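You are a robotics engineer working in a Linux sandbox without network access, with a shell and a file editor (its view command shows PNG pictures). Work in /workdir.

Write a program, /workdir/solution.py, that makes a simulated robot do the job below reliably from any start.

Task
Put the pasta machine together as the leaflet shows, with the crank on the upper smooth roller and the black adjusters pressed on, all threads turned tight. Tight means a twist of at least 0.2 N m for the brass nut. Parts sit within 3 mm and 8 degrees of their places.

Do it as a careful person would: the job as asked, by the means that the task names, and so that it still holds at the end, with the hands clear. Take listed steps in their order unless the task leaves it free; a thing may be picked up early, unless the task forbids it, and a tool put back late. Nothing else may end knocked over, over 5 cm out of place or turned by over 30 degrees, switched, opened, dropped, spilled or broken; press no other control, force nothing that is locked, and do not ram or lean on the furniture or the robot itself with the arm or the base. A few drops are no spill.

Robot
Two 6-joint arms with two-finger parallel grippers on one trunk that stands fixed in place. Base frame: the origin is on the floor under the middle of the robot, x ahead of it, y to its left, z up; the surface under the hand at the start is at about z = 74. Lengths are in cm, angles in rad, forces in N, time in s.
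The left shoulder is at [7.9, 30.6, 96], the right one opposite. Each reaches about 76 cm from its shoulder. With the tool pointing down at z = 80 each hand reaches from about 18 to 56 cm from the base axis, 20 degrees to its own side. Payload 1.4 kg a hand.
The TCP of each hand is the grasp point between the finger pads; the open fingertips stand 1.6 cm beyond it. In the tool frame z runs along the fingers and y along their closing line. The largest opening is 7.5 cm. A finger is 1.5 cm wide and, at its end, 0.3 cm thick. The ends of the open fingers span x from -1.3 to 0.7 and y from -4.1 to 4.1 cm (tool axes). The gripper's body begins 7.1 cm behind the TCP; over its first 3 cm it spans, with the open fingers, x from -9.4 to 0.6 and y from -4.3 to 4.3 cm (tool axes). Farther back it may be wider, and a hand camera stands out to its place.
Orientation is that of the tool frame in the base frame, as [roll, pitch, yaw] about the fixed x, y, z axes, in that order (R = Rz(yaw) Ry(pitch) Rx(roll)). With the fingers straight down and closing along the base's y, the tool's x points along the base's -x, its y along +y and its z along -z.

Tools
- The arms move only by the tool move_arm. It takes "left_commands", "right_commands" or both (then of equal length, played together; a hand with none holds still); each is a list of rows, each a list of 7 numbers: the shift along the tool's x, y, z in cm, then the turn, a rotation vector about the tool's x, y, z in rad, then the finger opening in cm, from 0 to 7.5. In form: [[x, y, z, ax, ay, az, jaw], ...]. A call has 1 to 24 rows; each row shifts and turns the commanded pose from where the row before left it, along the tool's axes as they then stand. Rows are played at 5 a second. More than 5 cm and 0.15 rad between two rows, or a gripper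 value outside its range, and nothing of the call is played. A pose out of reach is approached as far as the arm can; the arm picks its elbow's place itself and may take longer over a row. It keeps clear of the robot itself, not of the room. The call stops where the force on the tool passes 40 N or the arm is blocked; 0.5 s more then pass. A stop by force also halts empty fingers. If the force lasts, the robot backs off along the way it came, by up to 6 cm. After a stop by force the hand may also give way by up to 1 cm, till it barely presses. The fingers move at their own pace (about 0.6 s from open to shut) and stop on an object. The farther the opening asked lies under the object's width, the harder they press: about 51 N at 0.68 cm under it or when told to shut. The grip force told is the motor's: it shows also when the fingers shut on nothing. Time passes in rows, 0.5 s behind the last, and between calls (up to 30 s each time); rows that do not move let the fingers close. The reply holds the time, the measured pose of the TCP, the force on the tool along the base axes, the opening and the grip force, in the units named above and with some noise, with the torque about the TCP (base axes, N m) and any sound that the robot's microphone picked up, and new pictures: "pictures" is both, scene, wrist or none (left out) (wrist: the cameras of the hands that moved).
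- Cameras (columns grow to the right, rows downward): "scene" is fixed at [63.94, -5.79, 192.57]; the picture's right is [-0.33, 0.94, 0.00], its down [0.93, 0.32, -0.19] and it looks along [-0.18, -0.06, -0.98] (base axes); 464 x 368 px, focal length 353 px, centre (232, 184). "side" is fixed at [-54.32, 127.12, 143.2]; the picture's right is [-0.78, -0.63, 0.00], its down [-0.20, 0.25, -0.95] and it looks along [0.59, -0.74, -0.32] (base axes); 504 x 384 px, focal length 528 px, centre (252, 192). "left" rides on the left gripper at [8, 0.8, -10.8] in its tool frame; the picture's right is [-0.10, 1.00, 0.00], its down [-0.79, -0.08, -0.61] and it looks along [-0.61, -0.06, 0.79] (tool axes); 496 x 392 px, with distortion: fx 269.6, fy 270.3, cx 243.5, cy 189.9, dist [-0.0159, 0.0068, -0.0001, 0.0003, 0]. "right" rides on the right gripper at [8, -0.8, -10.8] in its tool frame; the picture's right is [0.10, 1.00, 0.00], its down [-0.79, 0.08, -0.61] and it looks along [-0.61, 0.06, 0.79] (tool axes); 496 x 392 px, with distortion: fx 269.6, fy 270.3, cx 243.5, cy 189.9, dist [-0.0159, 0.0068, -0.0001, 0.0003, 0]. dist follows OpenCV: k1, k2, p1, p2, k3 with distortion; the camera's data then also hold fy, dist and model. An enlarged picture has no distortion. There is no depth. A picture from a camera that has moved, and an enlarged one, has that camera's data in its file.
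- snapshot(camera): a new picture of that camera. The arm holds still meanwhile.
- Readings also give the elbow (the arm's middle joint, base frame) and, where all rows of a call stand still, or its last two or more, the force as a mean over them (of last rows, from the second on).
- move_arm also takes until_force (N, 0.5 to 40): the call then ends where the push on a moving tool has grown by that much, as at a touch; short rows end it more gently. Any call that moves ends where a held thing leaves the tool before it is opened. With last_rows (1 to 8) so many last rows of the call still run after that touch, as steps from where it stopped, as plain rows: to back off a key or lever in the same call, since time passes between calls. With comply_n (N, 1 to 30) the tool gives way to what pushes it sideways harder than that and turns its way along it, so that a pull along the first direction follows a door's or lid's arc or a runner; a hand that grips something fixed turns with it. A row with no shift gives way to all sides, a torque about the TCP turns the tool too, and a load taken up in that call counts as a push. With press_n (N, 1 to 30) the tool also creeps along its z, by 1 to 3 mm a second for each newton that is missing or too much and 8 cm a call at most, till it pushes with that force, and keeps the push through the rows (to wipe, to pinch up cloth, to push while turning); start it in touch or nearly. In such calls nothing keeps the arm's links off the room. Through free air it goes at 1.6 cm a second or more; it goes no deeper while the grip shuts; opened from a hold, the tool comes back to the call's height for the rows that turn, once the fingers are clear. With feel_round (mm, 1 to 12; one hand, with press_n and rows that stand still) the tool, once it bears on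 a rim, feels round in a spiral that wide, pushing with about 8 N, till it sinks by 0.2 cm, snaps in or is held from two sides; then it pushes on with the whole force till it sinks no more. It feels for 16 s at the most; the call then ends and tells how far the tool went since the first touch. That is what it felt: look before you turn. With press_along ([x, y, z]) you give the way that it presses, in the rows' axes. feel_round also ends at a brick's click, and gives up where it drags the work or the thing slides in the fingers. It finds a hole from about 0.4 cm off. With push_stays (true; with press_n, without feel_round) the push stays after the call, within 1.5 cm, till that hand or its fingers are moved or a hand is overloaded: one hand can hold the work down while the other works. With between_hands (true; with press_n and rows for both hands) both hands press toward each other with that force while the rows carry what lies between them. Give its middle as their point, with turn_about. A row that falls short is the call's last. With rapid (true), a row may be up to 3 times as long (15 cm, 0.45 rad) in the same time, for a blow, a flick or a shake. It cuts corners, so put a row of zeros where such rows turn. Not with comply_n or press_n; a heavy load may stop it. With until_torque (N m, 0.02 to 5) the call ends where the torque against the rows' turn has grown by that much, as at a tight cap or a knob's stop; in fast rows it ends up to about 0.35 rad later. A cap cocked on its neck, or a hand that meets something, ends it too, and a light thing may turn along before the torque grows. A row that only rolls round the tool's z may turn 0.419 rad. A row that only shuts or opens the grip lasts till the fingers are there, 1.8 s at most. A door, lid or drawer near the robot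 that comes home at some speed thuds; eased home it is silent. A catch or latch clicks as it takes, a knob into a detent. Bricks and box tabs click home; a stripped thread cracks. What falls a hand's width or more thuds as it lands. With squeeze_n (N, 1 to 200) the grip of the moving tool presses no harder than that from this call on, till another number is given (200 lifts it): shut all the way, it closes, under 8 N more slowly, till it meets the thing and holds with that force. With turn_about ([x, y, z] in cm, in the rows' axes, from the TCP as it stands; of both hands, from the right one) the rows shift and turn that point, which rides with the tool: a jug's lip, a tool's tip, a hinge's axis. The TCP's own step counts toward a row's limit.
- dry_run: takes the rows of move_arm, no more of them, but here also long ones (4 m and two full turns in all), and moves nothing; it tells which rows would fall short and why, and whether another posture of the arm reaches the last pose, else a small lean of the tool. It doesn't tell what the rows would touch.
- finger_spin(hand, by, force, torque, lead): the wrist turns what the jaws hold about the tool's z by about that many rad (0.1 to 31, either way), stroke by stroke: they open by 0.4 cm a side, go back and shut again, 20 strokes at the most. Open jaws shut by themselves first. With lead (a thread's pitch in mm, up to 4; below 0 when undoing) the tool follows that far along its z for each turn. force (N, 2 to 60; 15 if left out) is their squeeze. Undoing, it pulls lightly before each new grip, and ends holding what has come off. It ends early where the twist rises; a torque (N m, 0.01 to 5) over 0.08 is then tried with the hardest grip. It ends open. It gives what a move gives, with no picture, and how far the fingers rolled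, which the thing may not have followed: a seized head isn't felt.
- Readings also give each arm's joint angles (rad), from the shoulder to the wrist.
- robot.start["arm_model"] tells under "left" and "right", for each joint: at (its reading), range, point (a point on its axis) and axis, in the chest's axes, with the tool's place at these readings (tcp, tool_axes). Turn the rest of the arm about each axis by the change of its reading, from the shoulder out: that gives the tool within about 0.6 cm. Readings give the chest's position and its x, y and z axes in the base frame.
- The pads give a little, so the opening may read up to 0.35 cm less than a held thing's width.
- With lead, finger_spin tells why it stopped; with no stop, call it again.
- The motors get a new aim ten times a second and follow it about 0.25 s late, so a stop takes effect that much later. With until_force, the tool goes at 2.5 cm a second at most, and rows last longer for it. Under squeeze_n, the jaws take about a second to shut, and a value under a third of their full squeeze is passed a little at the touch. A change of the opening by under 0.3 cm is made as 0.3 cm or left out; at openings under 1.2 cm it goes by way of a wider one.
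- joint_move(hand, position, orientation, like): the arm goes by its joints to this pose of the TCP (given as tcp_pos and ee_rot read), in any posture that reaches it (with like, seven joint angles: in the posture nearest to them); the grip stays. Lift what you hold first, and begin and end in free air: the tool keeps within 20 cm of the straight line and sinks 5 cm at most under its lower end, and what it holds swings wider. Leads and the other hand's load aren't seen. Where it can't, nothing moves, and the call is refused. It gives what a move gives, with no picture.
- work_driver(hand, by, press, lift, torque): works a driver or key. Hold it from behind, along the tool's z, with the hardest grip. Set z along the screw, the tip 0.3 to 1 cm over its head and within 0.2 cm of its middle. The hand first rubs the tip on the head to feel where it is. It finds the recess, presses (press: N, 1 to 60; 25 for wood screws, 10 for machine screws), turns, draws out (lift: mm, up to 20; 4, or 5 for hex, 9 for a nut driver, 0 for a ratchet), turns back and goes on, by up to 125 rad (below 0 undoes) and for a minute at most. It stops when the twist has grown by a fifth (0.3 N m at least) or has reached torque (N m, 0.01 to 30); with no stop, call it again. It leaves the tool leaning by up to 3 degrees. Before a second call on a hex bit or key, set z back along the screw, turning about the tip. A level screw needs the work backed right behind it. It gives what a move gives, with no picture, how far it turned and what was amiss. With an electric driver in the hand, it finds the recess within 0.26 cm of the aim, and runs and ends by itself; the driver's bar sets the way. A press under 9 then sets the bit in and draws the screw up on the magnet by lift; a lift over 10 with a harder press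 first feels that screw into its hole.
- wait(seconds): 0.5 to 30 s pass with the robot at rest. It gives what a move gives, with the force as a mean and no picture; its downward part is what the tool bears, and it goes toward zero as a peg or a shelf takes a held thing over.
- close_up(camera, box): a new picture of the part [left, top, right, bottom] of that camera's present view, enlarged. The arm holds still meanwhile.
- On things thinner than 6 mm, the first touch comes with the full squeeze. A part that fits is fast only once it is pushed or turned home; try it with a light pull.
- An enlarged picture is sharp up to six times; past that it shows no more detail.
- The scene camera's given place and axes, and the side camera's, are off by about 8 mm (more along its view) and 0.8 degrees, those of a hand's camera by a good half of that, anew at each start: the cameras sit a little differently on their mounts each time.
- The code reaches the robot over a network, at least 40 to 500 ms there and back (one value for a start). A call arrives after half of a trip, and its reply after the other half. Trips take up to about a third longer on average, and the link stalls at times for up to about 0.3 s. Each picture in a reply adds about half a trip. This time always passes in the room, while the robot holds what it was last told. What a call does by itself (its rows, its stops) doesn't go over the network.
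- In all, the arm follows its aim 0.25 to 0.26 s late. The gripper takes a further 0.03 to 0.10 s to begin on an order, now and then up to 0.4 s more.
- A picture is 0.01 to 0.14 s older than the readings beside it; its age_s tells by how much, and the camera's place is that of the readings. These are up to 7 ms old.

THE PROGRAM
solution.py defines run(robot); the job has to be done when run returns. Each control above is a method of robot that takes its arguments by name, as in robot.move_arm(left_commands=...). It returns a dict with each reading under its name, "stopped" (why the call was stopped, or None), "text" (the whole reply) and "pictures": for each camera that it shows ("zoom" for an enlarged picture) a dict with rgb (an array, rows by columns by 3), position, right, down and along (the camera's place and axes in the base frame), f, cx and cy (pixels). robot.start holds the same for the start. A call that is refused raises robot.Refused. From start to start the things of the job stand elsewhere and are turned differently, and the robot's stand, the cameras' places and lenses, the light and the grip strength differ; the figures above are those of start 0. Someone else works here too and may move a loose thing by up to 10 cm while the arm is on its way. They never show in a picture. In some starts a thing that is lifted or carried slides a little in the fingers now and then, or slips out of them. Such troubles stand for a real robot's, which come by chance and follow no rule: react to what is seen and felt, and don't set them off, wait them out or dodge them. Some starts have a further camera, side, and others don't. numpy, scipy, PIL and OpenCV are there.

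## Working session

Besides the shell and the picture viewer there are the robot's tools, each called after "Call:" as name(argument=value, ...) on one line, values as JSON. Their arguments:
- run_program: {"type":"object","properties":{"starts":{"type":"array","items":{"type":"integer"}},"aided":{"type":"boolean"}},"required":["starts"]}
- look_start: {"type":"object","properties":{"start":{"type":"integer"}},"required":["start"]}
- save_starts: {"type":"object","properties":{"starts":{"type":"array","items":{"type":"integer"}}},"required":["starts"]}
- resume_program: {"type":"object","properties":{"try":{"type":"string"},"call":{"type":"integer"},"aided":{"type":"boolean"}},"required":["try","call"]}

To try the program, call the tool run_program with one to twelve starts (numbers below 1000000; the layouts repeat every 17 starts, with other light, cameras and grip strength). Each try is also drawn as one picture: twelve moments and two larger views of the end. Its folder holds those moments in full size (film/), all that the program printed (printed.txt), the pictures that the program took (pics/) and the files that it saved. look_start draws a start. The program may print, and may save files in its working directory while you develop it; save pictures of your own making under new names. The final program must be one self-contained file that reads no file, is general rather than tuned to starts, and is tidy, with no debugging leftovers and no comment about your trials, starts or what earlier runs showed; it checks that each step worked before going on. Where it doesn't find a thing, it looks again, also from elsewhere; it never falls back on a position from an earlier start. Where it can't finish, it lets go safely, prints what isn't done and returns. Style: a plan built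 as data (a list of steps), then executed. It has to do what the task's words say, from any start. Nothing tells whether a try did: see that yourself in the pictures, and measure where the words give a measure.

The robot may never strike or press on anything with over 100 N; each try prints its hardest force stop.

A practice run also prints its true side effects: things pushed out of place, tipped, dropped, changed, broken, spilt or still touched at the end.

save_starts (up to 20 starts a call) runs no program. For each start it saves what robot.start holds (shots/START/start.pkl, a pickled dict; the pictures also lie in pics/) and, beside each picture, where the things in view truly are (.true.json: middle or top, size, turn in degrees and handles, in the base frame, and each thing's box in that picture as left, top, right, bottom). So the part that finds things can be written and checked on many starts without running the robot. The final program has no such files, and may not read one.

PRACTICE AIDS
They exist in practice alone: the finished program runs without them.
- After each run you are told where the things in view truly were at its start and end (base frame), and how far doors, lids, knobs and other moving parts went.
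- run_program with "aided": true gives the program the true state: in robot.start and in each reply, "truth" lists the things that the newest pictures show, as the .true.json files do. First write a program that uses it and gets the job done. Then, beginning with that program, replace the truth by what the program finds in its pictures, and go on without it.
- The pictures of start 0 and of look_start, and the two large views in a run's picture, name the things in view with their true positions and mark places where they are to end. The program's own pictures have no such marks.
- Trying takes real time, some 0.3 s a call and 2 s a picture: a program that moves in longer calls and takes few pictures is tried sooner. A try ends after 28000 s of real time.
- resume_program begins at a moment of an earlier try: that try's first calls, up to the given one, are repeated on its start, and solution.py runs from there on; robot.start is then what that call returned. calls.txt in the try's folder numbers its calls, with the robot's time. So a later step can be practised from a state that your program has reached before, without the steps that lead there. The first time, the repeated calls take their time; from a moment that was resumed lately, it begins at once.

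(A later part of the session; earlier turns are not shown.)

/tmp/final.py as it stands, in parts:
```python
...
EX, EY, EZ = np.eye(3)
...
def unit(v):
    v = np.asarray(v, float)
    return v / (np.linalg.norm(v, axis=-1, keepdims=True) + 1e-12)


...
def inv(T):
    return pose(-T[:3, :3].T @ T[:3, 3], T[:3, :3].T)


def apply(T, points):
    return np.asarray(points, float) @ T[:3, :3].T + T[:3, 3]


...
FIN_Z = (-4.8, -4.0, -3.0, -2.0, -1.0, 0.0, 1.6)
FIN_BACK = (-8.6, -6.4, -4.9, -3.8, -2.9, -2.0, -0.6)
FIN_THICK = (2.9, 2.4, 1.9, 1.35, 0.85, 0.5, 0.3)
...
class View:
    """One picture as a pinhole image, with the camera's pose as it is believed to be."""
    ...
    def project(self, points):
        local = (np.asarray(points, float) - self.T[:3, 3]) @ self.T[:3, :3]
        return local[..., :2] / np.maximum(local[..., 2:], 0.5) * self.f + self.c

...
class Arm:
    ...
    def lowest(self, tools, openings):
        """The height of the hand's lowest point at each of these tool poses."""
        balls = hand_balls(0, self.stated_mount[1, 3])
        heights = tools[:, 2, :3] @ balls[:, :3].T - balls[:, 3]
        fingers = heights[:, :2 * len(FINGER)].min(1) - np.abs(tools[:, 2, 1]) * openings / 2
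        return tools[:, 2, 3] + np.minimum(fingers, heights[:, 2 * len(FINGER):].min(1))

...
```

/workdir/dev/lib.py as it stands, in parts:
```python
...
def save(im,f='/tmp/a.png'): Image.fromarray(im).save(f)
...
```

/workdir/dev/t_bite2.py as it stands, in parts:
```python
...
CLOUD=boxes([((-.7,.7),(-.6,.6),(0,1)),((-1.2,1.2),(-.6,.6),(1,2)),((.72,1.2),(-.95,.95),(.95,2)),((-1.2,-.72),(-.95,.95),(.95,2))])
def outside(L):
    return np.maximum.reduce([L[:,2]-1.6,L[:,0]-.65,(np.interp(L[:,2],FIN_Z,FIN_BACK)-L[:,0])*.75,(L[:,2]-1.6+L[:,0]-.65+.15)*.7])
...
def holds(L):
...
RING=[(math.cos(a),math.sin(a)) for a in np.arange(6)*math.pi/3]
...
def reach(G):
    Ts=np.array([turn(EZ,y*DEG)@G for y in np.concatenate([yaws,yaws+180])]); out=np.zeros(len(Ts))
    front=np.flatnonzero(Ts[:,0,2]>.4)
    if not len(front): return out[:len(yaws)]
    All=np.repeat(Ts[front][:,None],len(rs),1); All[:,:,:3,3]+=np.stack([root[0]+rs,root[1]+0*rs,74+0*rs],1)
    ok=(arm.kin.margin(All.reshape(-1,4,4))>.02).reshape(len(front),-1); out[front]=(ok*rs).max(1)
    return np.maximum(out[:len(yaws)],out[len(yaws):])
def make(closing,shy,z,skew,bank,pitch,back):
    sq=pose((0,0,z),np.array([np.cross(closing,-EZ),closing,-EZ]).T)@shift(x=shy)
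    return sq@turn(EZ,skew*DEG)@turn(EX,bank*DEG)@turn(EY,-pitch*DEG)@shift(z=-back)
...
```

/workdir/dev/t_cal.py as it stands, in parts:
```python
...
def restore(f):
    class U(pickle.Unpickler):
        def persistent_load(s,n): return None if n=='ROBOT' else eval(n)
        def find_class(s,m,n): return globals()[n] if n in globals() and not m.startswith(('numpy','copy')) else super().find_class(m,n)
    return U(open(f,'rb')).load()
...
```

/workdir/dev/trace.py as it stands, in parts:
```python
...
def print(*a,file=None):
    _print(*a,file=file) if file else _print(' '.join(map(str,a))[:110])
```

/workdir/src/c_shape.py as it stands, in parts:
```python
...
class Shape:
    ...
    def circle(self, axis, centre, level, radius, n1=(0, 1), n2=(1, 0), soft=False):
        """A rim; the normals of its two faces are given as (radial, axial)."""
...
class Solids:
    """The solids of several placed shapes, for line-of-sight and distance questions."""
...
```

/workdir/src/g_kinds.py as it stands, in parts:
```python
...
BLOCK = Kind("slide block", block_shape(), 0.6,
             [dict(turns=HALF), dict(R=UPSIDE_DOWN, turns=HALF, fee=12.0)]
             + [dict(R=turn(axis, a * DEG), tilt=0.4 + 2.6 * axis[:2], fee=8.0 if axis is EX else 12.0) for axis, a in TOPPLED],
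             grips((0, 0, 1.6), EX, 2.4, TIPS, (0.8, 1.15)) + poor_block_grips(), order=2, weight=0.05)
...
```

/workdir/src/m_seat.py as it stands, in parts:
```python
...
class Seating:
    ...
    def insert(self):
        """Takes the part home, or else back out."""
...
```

View /tmp/m.jpg

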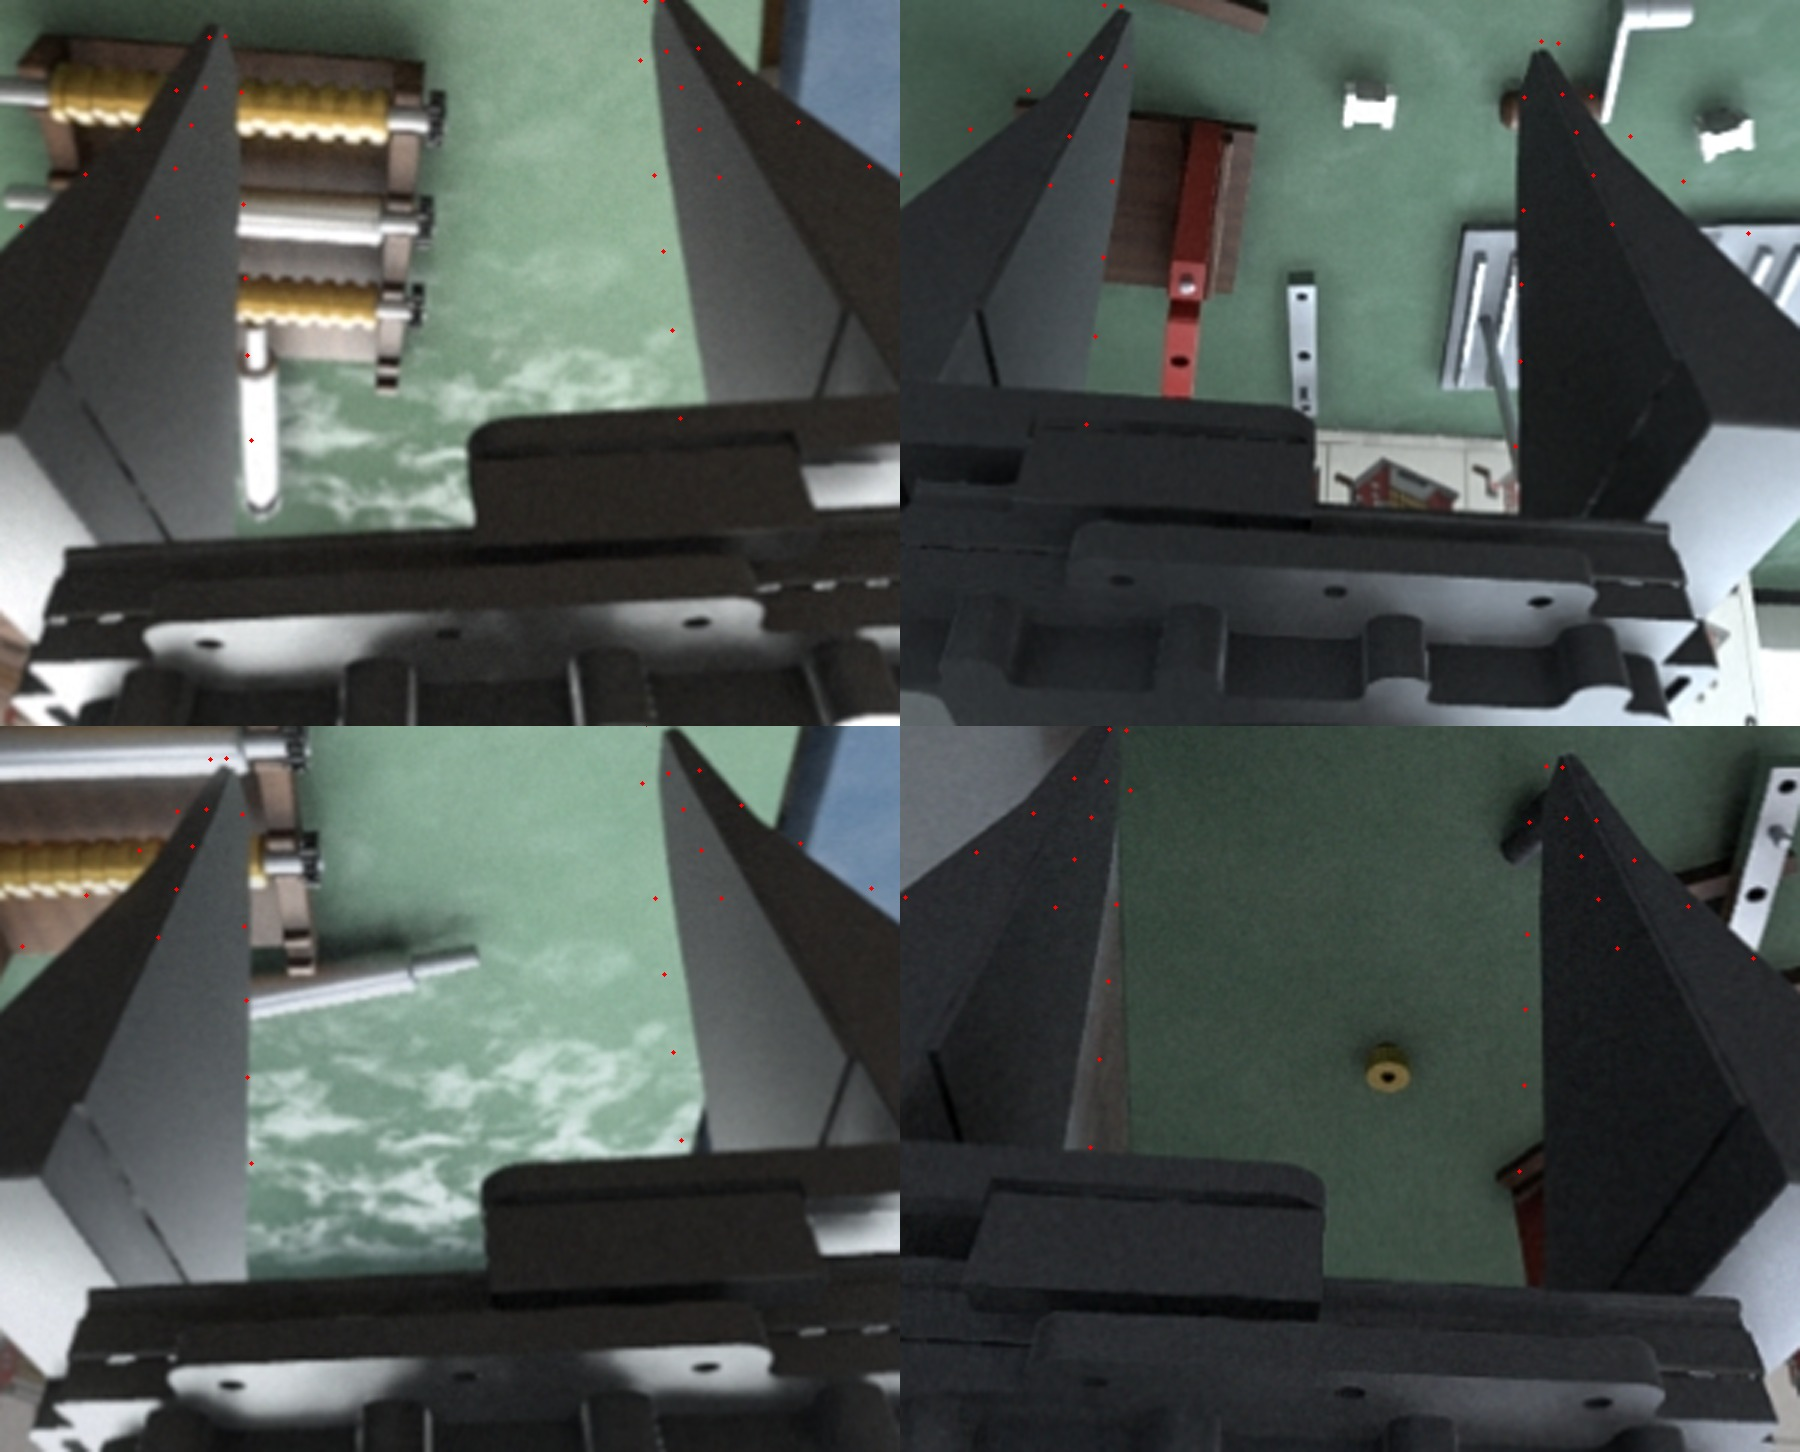

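```bash
cd /workdir/dev; ls ../runs/057_start133/pics | head -6; cat > /tmp/f2.py <<'E'
import sys; sys.path.insert(0,'/workdir/dev')
from t_cal import *
ims=[]
for run,state,h in (('057_start133',349,'left'),('057_start118',738,'left'),('057_start118',738,'right'),('057_start150',None,'left')):
    w=restore(f'../runs/{run}/state_{state}.pkl') if state else restore(sorted(glob.glob(f'../runs/{run}/state_*.pkl'),key=lambda f:int(f.split('_')[-1][:-4]))[4]); arm=w.arms[h]
    v=View(arm.lens,arm.mount); o=7.5
    k=5; im=cv2.resize(v.rgb[135:260,140:350],None,fx=k,fy=k,interpolation=cv2.INTER_CUBIC); im=np.clip(im*1.6,0,255).astype(np.uint8)
    for side in (1,-1):
        for z in (1.6,0,-1,-2,-3):
            for x,y in ((.65,0),(.65,np.interp(z,FIN_Z,FIN_THICK)),(np.interp(z,FIN_Z,FIN_BACK),0)):
                p=(v.project(np.array((x,side*(o/2+y),z)))-(140,135)+.5)*k-.5; cv2.circle(im,(int(p[0]),int(p[1])),2,(255,0,0),-1)
    ims.append(im); at=w.calibration.at[h,'mount']; print(w.calibration.x[at]*[1,1,1,57,57,57],np.sqrt(np.diag(w.calibration.P)[at])*[1,1,1,57,57,57])
Image.fromarray(np.vstack([np.hstack(ims[:2]),np.hstack(ims[2:])])).save('/tmp/m.jpg',quality=92)
E
python3 /tmp/f2.py
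```

```text
000_left.json
000_left.png
000_right.json
000_right.png
000_scene.json
000_scene.png
[-0.133 -0.405  0.759 -0.384  0.594 -0.014] [0.029 0.084 0.056 0.064 0.059 0.373]
[-0.083  0.469 -0.078  0.088  0.143  0.08 ] [0.02  0.082 0.043 0.042 0.04  0.372]
[ 0.414  0.166 -0.683 -0.142 -0.061 -0.485] [0.036 0.09  0.071 0.078 0.07  0.372]
[ 0.429  0.316 -0.359  0.535 -0.537 -0.192] [0.034 0.087 0.059 0.07  0.064 0.372]
```

View /tmp/m.jpg

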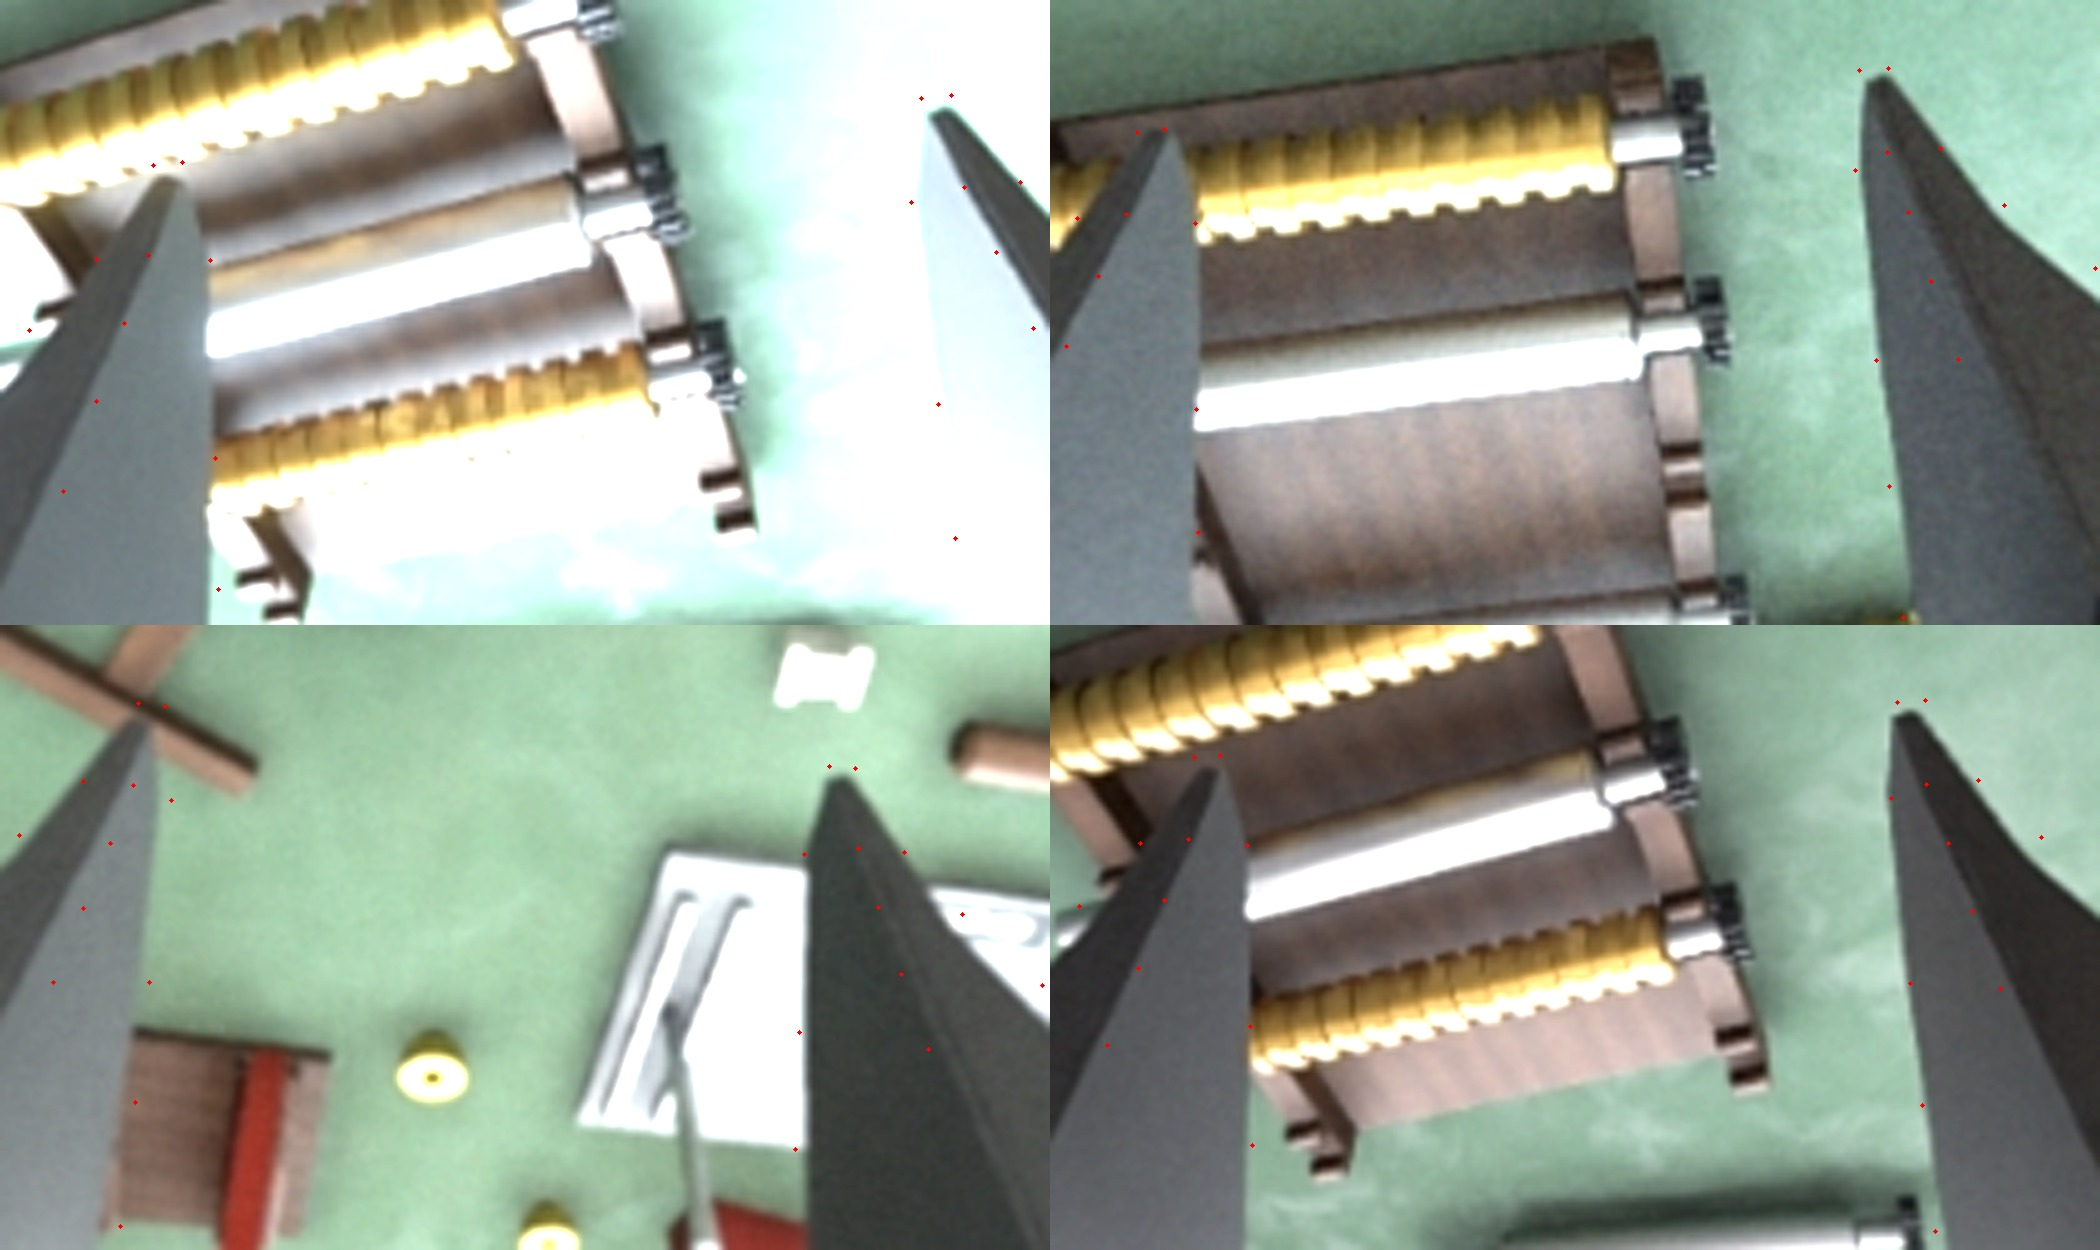

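```bash
cd /workdir/dev; cat > t_bite3.py <<'E'
from t_bite2 import *
def tol(T,P=CLOUD):
    L=apply(inv(T),P)
    if not holds(L): return -1
    for m in (.15,.3,.45,.6):
        if not all(holds(L+(m*c,0,m*s)) for c,s in RING): return m-.15
    return .6
S=Solids([(BLOCK.shape,np.eye(4))])
if __name__=='__main__':
    c=int(sys.argv[1]); closing,width=((EX,2.4),(EY,1.9))[c]; out=[]
    for shy,z,skew,bank,pitch,back in itertools.product((-1.6,-1.2,-.8,-.4,0,.3,.6),(1.2,1.35,1.5,1.65),(0,11,22,32,42),(-31,-20,-12,0,12,20,31),(54,56),(1.4,)):
        T=make(closing,shy,z,skew,bank,pitch,back)
        if arm.lowest(T[None],np.array([width+1.5]))[0]<.08: continue
        r=reach(T)
        if r.max()<69.5: continue
        t=tol(T)
        if t>=0:
            M=make(closing,shy,z,-skew,-bank,pitch,back)
            out.append(((c,shy,z,skew,bank,pitch,back),t,np.maximum(r,reach(M))))
    pickle.dump(out,open(f'/tmp/bite3_{c}.pkl','wb'))
E
(time python3 t_bite3.py 0) 2>&1 & (time python3 t_bite3.py 1) 2>&1; wait
cat > /tmp/b8.py <<'E'
import pickle,numpy as np
O=pickle.load(open('/tmp/bite3_0.pkl','rb'))+pickle.load(open('/tmp/bite3_1.pkl','rb'))
for m in (.15,.3,.45,.6):
    G=[o for o in O if o[1]>=m-.01]; R=np.array([o[2] for o in G]); print(m,len(G),' '.join('%.0f'%(10*x%1000) for x in R.max(0)))
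    from collections import Counter
    print(Counter(G[k][0] for k in R.argmax(0)).most_common())
E
python3 /tmp/b8.py
```

```text
real	0m8.698s
user	0m8.531s
sys	0m0.068s

real	0m14.336s
user	0m14.212s
sys	0m0.040s
0.15 1711 740 740 738 740 741 741 741 741 741 740 737 732 734 734 732 729 732 734 734 732 737 740 741 741 741 741 741 740 738 740
[((1, 0.6, 1.65, 0, 31, 56, 1.4), 6), ((1, 0.6, 1.65, 22, 31, 56, 1.4), 6), ((1, -0.8, 1.65, 42, 31, 56, 1.4), 6), ((1, 0.6, 1.65, 11, 31, 56, 1.4), 4), ((1, 0.6, 1.65, 22, -31, 54, 1.4), 2), ((1, 0.6, 1.65, 11, -31, 54, 1.4), 2), ((0, 0.6, 1.65, 11, -20, 56, 1.4), 2), ((1, 0.6, 1.65, 32, -31, 54, 1.4), 1), ((0, 0.3, 1.65, 22, -20, 56, 1.4), 1)]
0.3 1364 737 740 738 740 741 741 741 741 738 734 731 731 732 732 732 729 732 732 732 731 731 734 738 741 741 741 741 740 738 740
[((1, 0.6, 1.65, 11, 31, 56, 1.4), 8), ((1, 0.6, 1.65, 0, 31, 56, 1.4), 6), ((0, 0.6, 1.5, 0, 20, 56, 1.4), 4), ((0, 0.6, 1.65, 11, -20, 56, 1.4), 4), ((1, 0.6, 1.65, 22, -31, 54, 1.4), 2), ((1, 0.6, 1.65, 11, -31, 54, 1.4), 2), ((0, 0.6, 1.5, 11, 20, 56, 1.4), 2), ((1, 0.3, 1.65, 32, -31, 54, 1.4), 1), ((0, 0.3, 1.65, 22, -20, 56, 1.4), 1)]
0.45 1007 729 732 732 732 731 731 731 731 729 728 729 731 732 731 729 726 729 731 732 731 729 728 729 731 731 731 731 732 732 732
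[((0, 0.6, 1.5, 0, 20, 56, 1.4), 6), ((1, 0.6, 1.65, 11, -20, 56, 1.4), 5), ((1, 0.6, 1.35, 22, 20, 56, 1.4), 4), ((0, 0.3, 1.5, 11, 20, 56, 1.4), 4), ((1, 0.6, 1.5, 0, 20, 56, 1.4), 2), ((1, 0.6, 1.35, 0, 20, 56, 1.4), 2), ((1, 0.6, 1.35, 11, 20, 56, 1.4), 2), ((1, 0.6, 1.65, 11, 20, 56, 1.4), 2), ((0, 0.3, 1.65, 11, -20, 56, 1.4), 2), ((0, 0, 1.65, 22, -20, 56, 1.4), 1)]
0.6 660 726 726 731 732 731 728 723 722 725 728 729 731 732 731 726 726 726 731 732 731 729 728 725 722 723 728 731 732 731 726
[((1, 0.6, 1.35, 0, 20, 56, 1.4), 10), ((0, 0.6, 1.5, 0, 20, 56, 1.4), 8), ((0, 0.3, 1.5, 11, 20, 56, 1.4), 6), ((1, 0.6, 1.5, 0, 20, 56, 1.4), 2), ((1, 0.3, 1.35, 32, 12, 56, 1.4), 2), ((1, 0.6, 1.65, 11, -12, 56, 1.4), 1), ((0, 0.6, 1.5, 11, -12, 56, 1.4), 1)]
```

```bash
cd /workdir/dev; cat > /tmp/b9.py <<'E'
import sys; sys.path.insert(0,'/workdir/dev')
from t_bite3 import *
g=min(BLOCK.grips,key=lambda g:np.linalg.norm(g.T[:3,3]-(-1.58,-.68,2.24))+np.linalg.norm(g.T[:3,0]-(-.62,.05,-.78)))
print(g.cost,tol(g.T)); L=apply(inv(g.T),CLOUD); ray=unit(np.array([-8,0,12.9]))
print([holds(L+d*ray) for d in np.arange(0,.7,.1)])
for d in (0,.15,.3):
    M=L+d*ray; A=M[outside(M)<0]; print(d,A[:,1].min(),A[:,1].max(),len(A))
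for y in (-1.2,-1,-.8,-.6,0,.6,.8,1): 
    B=L[np.abs(L[:,1]-y)<.1]
    if len(B): print(y,'%.2f'%outside(B).min())
O=pickle.load(open('/tmp/bite3_0.pkl','rb'))+pickle.load(open('/tmp/bite3_1.pkl','rb'))
for c in (0,1):
  for bank,z in ((0,1.35),(12,1.35),(-12,1.35),(20,1.5),(-20,1.5)):
    print('c',c,'bank',bank)
    for skew in (0,11,22,32,42):
        D={o[0][1]:o for o in O if o[0][0]==c and o[0][2:6]==(z,skew,bank,56)}
        print('   skew',skew,' '.join('%5s'%('%.0f/%.0f'%(D[s][1]*10,D[s][2].max()*10%100) if s in D else '-') for s in (-1.2,-.8,-.4,0,.3,.6)))
E
python3 /tmp/b9.py
```

```text
8.2 0.44999999999999996
[1, 1, 1, 1, 1, 0, 0]
0 -0.973573707581269 1.2099235375170752 1003
0.15 -0.973573707581269 1.2099235375170752 915
0.3 -0.973573707581269 1.2099235375170752 801
-1.2 0.24
-1 -0.35
-0.8 -0.79
-0.6 -0.93
0 -0.85
0.6 -0.71
0.8 -0.64
1 -0.59
c 0 bank 0
   skew 0   6/5   6/8  6/13  6/17  6/20  6/23
   skew 11   6/5   6/8  6/13  6/16  6/19  6/22
   skew 22   6/5  6/10  6/13  6/16  6/19  3/22
   skew 32   4/7  6/10  6/13  6/16  3/19  0/22
   skew 42   6/8  6/11  6/14  4/17  3/19  0/20
c 0 bank 12
   skew 0   6/8  6/13  6/16  6/20  6/23  6/26
   skew 11  6/10  6/13  6/16  6/20  6/23  4/26
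   skew 22  3/10  6/14  6/17  6/20  6/22  3/25
   skew 32  2/11  3/14  6/17  4/20  3/22  2/25
   skew 42  3/13  4/16  6/17  3/20  2/22  0/23
c 0 bank -12
   skew 0     -     -     -     -     -     -
   skew 11     -     -     -     -     -     -
   skew 22     -     -     -     -     -     -
   skew 32     -     -     -     -     -     -
   skew 42     -     -     -     -     -     -
c 0 bank 20
   skew 0  4/14  6/19  6/22  6/26  6/29  6/32
   skew 11  4/16  4/19  4/22  6/26  6/29  3/31
   skew 22  0/17  3/20  4/23  4/26  3/28  0/31
   skew 32     -  2/22  3/23  3/26  2/28     -
   skew 42     -  2/22  3/23  3/26  2/28  0/29
c 0 bank -20
   skew 0     -     -     -     -     -     -
   skew 11     -     -     -     -     -     -
   skew 22     -     -     -     -     -     -
   skew 32     -     -     -     -     -     -
   skew 42     -     -     -     -     -     -
c 1 bank 0
   skew 0   6/5   6/8  6/13  6/17  6/20  6/23
   skew 11   3/5   6/8  3/13  0/16  2/19  6/22
   skew 22   6/5  4/10  2/13     -  2/19  4/22
   skew 32   6/7  6/10  6/13  6/16  4/19  4/22
   skew 42   4/8  6/11  6/14  6/17  4/19  2/20
c 1 bank 12
   skew 0   6/8  6/13  6/16  6/20  6/23  6/26
   skew 11  6/10  3/13  3/16  0/20  0/23  3/26
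   skew 22  6/10  0/14  0/17  0/20  2/22  4/25
   skew 32  3/11  3/14  2/17  2/20  6/22  3/25
   skew 42  2/13  3/16  4/17  4/20  3/22  2/23
c 1 bank -12
   skew 0     -     -     -     -     -     -
   skew 11     -     -     -     -     -     -
   skew 22     -     -     -     -     -     -
   skew 32     -     -     -     -     -     -
   skew 42     -     -     -     -     -     -
c 1 bank 20
   skew 0  6/14  2/19  0/22  3/26  4/29  6/32
   skew 11  3/16     -  2/22     -  0/29  3/31
   skew 22  3/17  0/20  0/23     -  2/28  4/31
   skew 32  2/19  0/22  0/23  0/26  2/28  0/29
   skew 42  0/20     -  2/23  2/26  2/28     -
c 1 bank -20
   skew 0     -     -     -     -     -     -
   skew 11     -     -     -     -     -     -
   skew 22     -     -     -     -     -     -
   skew 32     -     -     -     -     -     -
   skew 42     -     -     -     -     -     -
```

```bash
cd /workdir/dev; cat > t_bite4.py <<'E'
from t_bite2 import *
RAY=unit(np.array([-8,0,12.9])); UP=np.array([RAY[2],0,-RAY[0]])
def tol2(T,P=CLOUD):
    """how much farther along the camera's ray the part may be, with +-.15 across the ray; -1 if it fails when .3 nearer"""
    L=apply(inv(T),P); ok=lambda d:all(holds(L+d*RAY+u*UP) for u in (0,.15,-.15))
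    if not (ok(0) and ok(-.3)): return -1
    for d in (.2,.4,.6,.8,1.0):
        if not ok(d): return d-.2
    return 1.0
if __name__=='__main__':
    c=int(sys.argv[1]); closing,width=((EX,2.4),(EY,1.9))[c]; out={}
    for shy,(z,bank),skew in itertools.product((-1.6,-1.2,-.8,-.4,0,.3,.6),((1.35,0),(1.35,12),(1.5,20),(1.65,31)),(-52,-42,-32,-22,-11,0,11,22,32,42,52)):
        T=make(closing,shy,z,skew,bank,56,1.4); M=make(closing,shy,z,-skew,-bank,56,1.4)
        out[c,shy,z,skew,bank]=tol2(T),np.maximum(reach(T),reach(M)),arm.lowest(T[None],np.array([width+1.5]))[0]
    pickle.dump(out,open(f'/tmp/bite4_{c}.pkl','wb'))
E
python3 t_bite4.py 0 & python3 t_bite4.py 1; wait
cat > /tmp/b10.py <<'E'
import pickle,numpy as np
O={**pickle.load(open('/tmp/bite4_0.pkl','rb')),**pickle.load(open('/tmp/bite4_1.pkl','rb'))}
for c in (0,1):
  for z,bank in ((1.35,0),(1.35,12),(1.5,20),(1.65,31)):
    print('c',c,'bank',bank,'low %.2f %.2f'%(O[c,0,z,0,bank][2],O[c,0,z,32,bank][2]),' shy -1.6 -1.2 -.8 -.4 0 .3 .6')
    for skew in (-52,-42,-32,-22,-11,0,11,22,32,42,52):
        if bank or skew>=0: print('  %3d'%skew,' '.join('%5s'%('%.0f/%.0f'%(O[c,s,z,skew,bank][0]*10,O[c,s,z,skew,bank][1].max()*10%100) if O[c,s,z,skew,bank][0]>=0 else '-') for s in (-1.6,-1.2,-.8,-.4,0,.3,.6)))
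for m in (.2,.4,.6,.8,1):
    R=np.array([o[1] for o in O.values() if o[0]>m-.01 and o[2]>.06]); print(m,' '.join('%.0f'%(10*x%1000) for x in R.max(0)[:16]))
E
python3 /tmp/b10.py; sed -n 112,116p ../runs/057_start133/calls.txt
```

```text
c 0 bank 0 low 0.13 0.13  shy -1.6 -1.2 -.8 -.4 0 .3 .6
    0  10/1  10/5  10/8 10/13 10/17 10/20  8/23
   11  10/1  10/5  10/8 10/13 10/16  8/19  6/22
   22  10/2  10/5 10/10 10/13  8/16  6/19  2/22
   32  10/4  10/7 10/10 10/13  6/16  4/19  0/22
   42  10/5  10/8 10/11  8/14  4/17  2/19  0/20
   52  10/7 10/10 10/11 10/14  8/16  4/19  2/20
c 0 bank 12 low 0.29 0.29  shy -1.6 -1.2 -.8 -.4 0 .3 .6
  -52  10/8 10/11 10/14  8/17  4/20  2/22  2/25
  -42  10/7 10/10 10/13  6/17  4/20  0/23     -
  -32  10/5  10/8 10/13  8/16  4/20  0/23     -
  -22  10/4  10/8 10/13 10/16  6/20  4/23  0/26
  -11  10/4  10/8 10/13 10/16 10/20  8/23  4/26
    0  10/4  10/8 10/13 10/16 10/20 10/23  6/26
   11  10/5 10/10 10/13 10/16 10/20  6/23  4/26
   22     - 10/10 10/14 10/17  6/20  4/22  2/25
   32     -     - 10/14  8/17  4/20  2/22  0/25
   42     - 10/13  8/16  4/17  2/20  0/22     -
   52 10/14 10/16  8/17  6/19  4/20  4/22  2/23
c 0 bank 20 low 0.21 0.21  shy -1.6 -1.2 -.8 -.4 0 .3 .6
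  -52 10/13 10/16 10/19  0/22     -     -     -
  -42     - 10/14  8/19  4/22  2/26     -     -
  -32     - 10/14 10/19  6/22  2/26  0/29     -
  -22     - 10/14 10/17 10/22  6/26  2/29  0/32
  -11     - 10/14 10/17 10/22  8/26  6/29  2/32
    0 10/11 10/14 10/19 10/22 10/26  8/29  4/32
   11     - 10/16 10/19 10/22  8/26  4/29  2/31
   22     -     - 10/20  8/23  4/26  2/28  0/31
   32     -     -     -  4/23  2/26  0/28     -
   42     -     -     -  4/23  2/26  0/28     -
   52     -     -     -  6/25  4/26  4/26  2/28
c 0 bank 31 low 0.03 0.03  shy -1.6 -1.2 -.8 -.4 0 .3 .6
  -52 10/22 10/26     -     -     -     -     -
  -42 10/22 10/25  6/29  4/32  0/37     -     -
  -32     - 10/25  8/29  6/32  2/37     -     -
  -22     -     -     -  8/32  6/37  4/40     -
  -11     -     - 10/29 10/34  8/37  6/40  2/43
    0     -     - 10/29 10/34  8/37  4/40  2/41
   11     - 10/28 10/31  8/34  4/37  2/38  0/41
   22     -     -  6/32  6/34  2/37  0/38     -
   32     -     -     -  2/35  0/37     -     -
   42     -     -     -  4/35  2/37  0/38     -
   52     -     -     -     -  6/37  4/37  4/38
c 1 bank 0 low 0.13 0.13  shy -1.6 -1.2 -.8 -.4 0 .3 .6
    0  10/1  10/5  10/8 10/13 10/17 10/20 10/23
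   11  10/1  10/5   6/8  2/13     -     -  8/22
   22  10/2   8/5  4/10  2/13     -     -  6/22
   32  10/4  10/7 10/10 10/13 10/16  6/19  4/22
   42  10/5  10/8 10/11  8/14  6/17  4/19  2/20
   52  10/7 10/10  8/11  6/14  4/16  2/19  0/20
c 1 bank 12 low 0.29 0.29  shy -1.6 -1.2 -.8 -.4 0 .3 .6
  -52  10/8 10/11  8/14  6/17  2/20  0/22     -
  -42  10/7 10/10 10/13  6/17  4/20  2/23     -
  -32  10/5  10/8 10/13 10/16  6/20  4/23  0/26
  -22   8/4   4/8  4/13  0/16  8/20  6/23  2/26
  -11  10/4  10/8  6/13  2/16     -     -  8/26
    0  10/4  10/8 10/13 10/16 10/20 10/23 10/26
   11   2/5     -  6/13  2/16     -     -  8/26
   22   4/7  2/10     -  0/17     -     -  6/25
   32     -  6/11  2/14  0/17  8/20     -  4/25
   42     -     -  8/16  6/17  4/20  2/22  0/23
   52     - 10/16  8/17  6/19  4/20  2/22  0/23
c 1 bank 20 low 0.30 0.30  shy -1.6 -1.2 -.8 -.4 0 .3 .6
  -52 10/13 10/16  8/19  4/22  0/26     -     -
  -42 10/11 10/14 10/19  6/22  4/26  0/29     -
  -32 10/10 10/14 10/19 10/22  6/26  4/29  0/32
  -22 10/10  6/14  2/17     -     -  6/29  2/32
  -11 10/10  8/14  0/17     -     -  8/29  4/32
    0 10/11  6/14 10/19 10/22 10/26 10/29  6/32
   11  6/13  0/16     -     -     -     -  6/31
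   22     -  2/17  0/20  0/23     -     -  2/31
   32     -     -  0/22     -  4/26     -  0/29
   42     -     -     -     -  2/26  0/28     -
   52     -     -     -  2/25  0/26  0/26     -
c 1 bank 31 low 0.16 0.16  shy -1.6 -1.2 -.8 -.4 0 .3 .6
  -52 10/22 10/26  8/29  4/34  2/37     -     -
  -42 10/22 10/25 10/29  8/32  4/37  0/40     -
  -32     -     -  2/29 10/32  6/37  4/40  0/43
  -22     -  4/25  0/29     -     -  6/40  2/43
  -11     -  4/25     -     -     -     -  4/43
    0     -  4/26  0/29     -     -     -  6/41
   11     -  2/28  0/31     -     -     -  2/41
   22     -  2/29     -     -     -     -     -
   32     -     -     -     -     -     -     -
   42     -     -     -     -     -     -     -
   52     -     -     -  2/37  2/37  0/37     -
0.2 741 743 741 743 741 741 741 741 738 734 731 731 735 737 737 734
0.4 740 740 741 743 741 741 740 735 729 728 729 731 732 731 729 726
0.6 738 740 738 740 741 741 740 735 729 725 726 728 729 729 729 726
0.8 732 732 732 732 729 729 726 722 723 725 726 728 729 728 726 723
1 732 732 731 729 728 726 723 720 720 722 723 725 726 725 722 722
112 246.1 s move_arm
113 248.6 s move_arm
114 250.4 s move_arm
115 252.9 s move_arm
116 253.3 s close_up
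```

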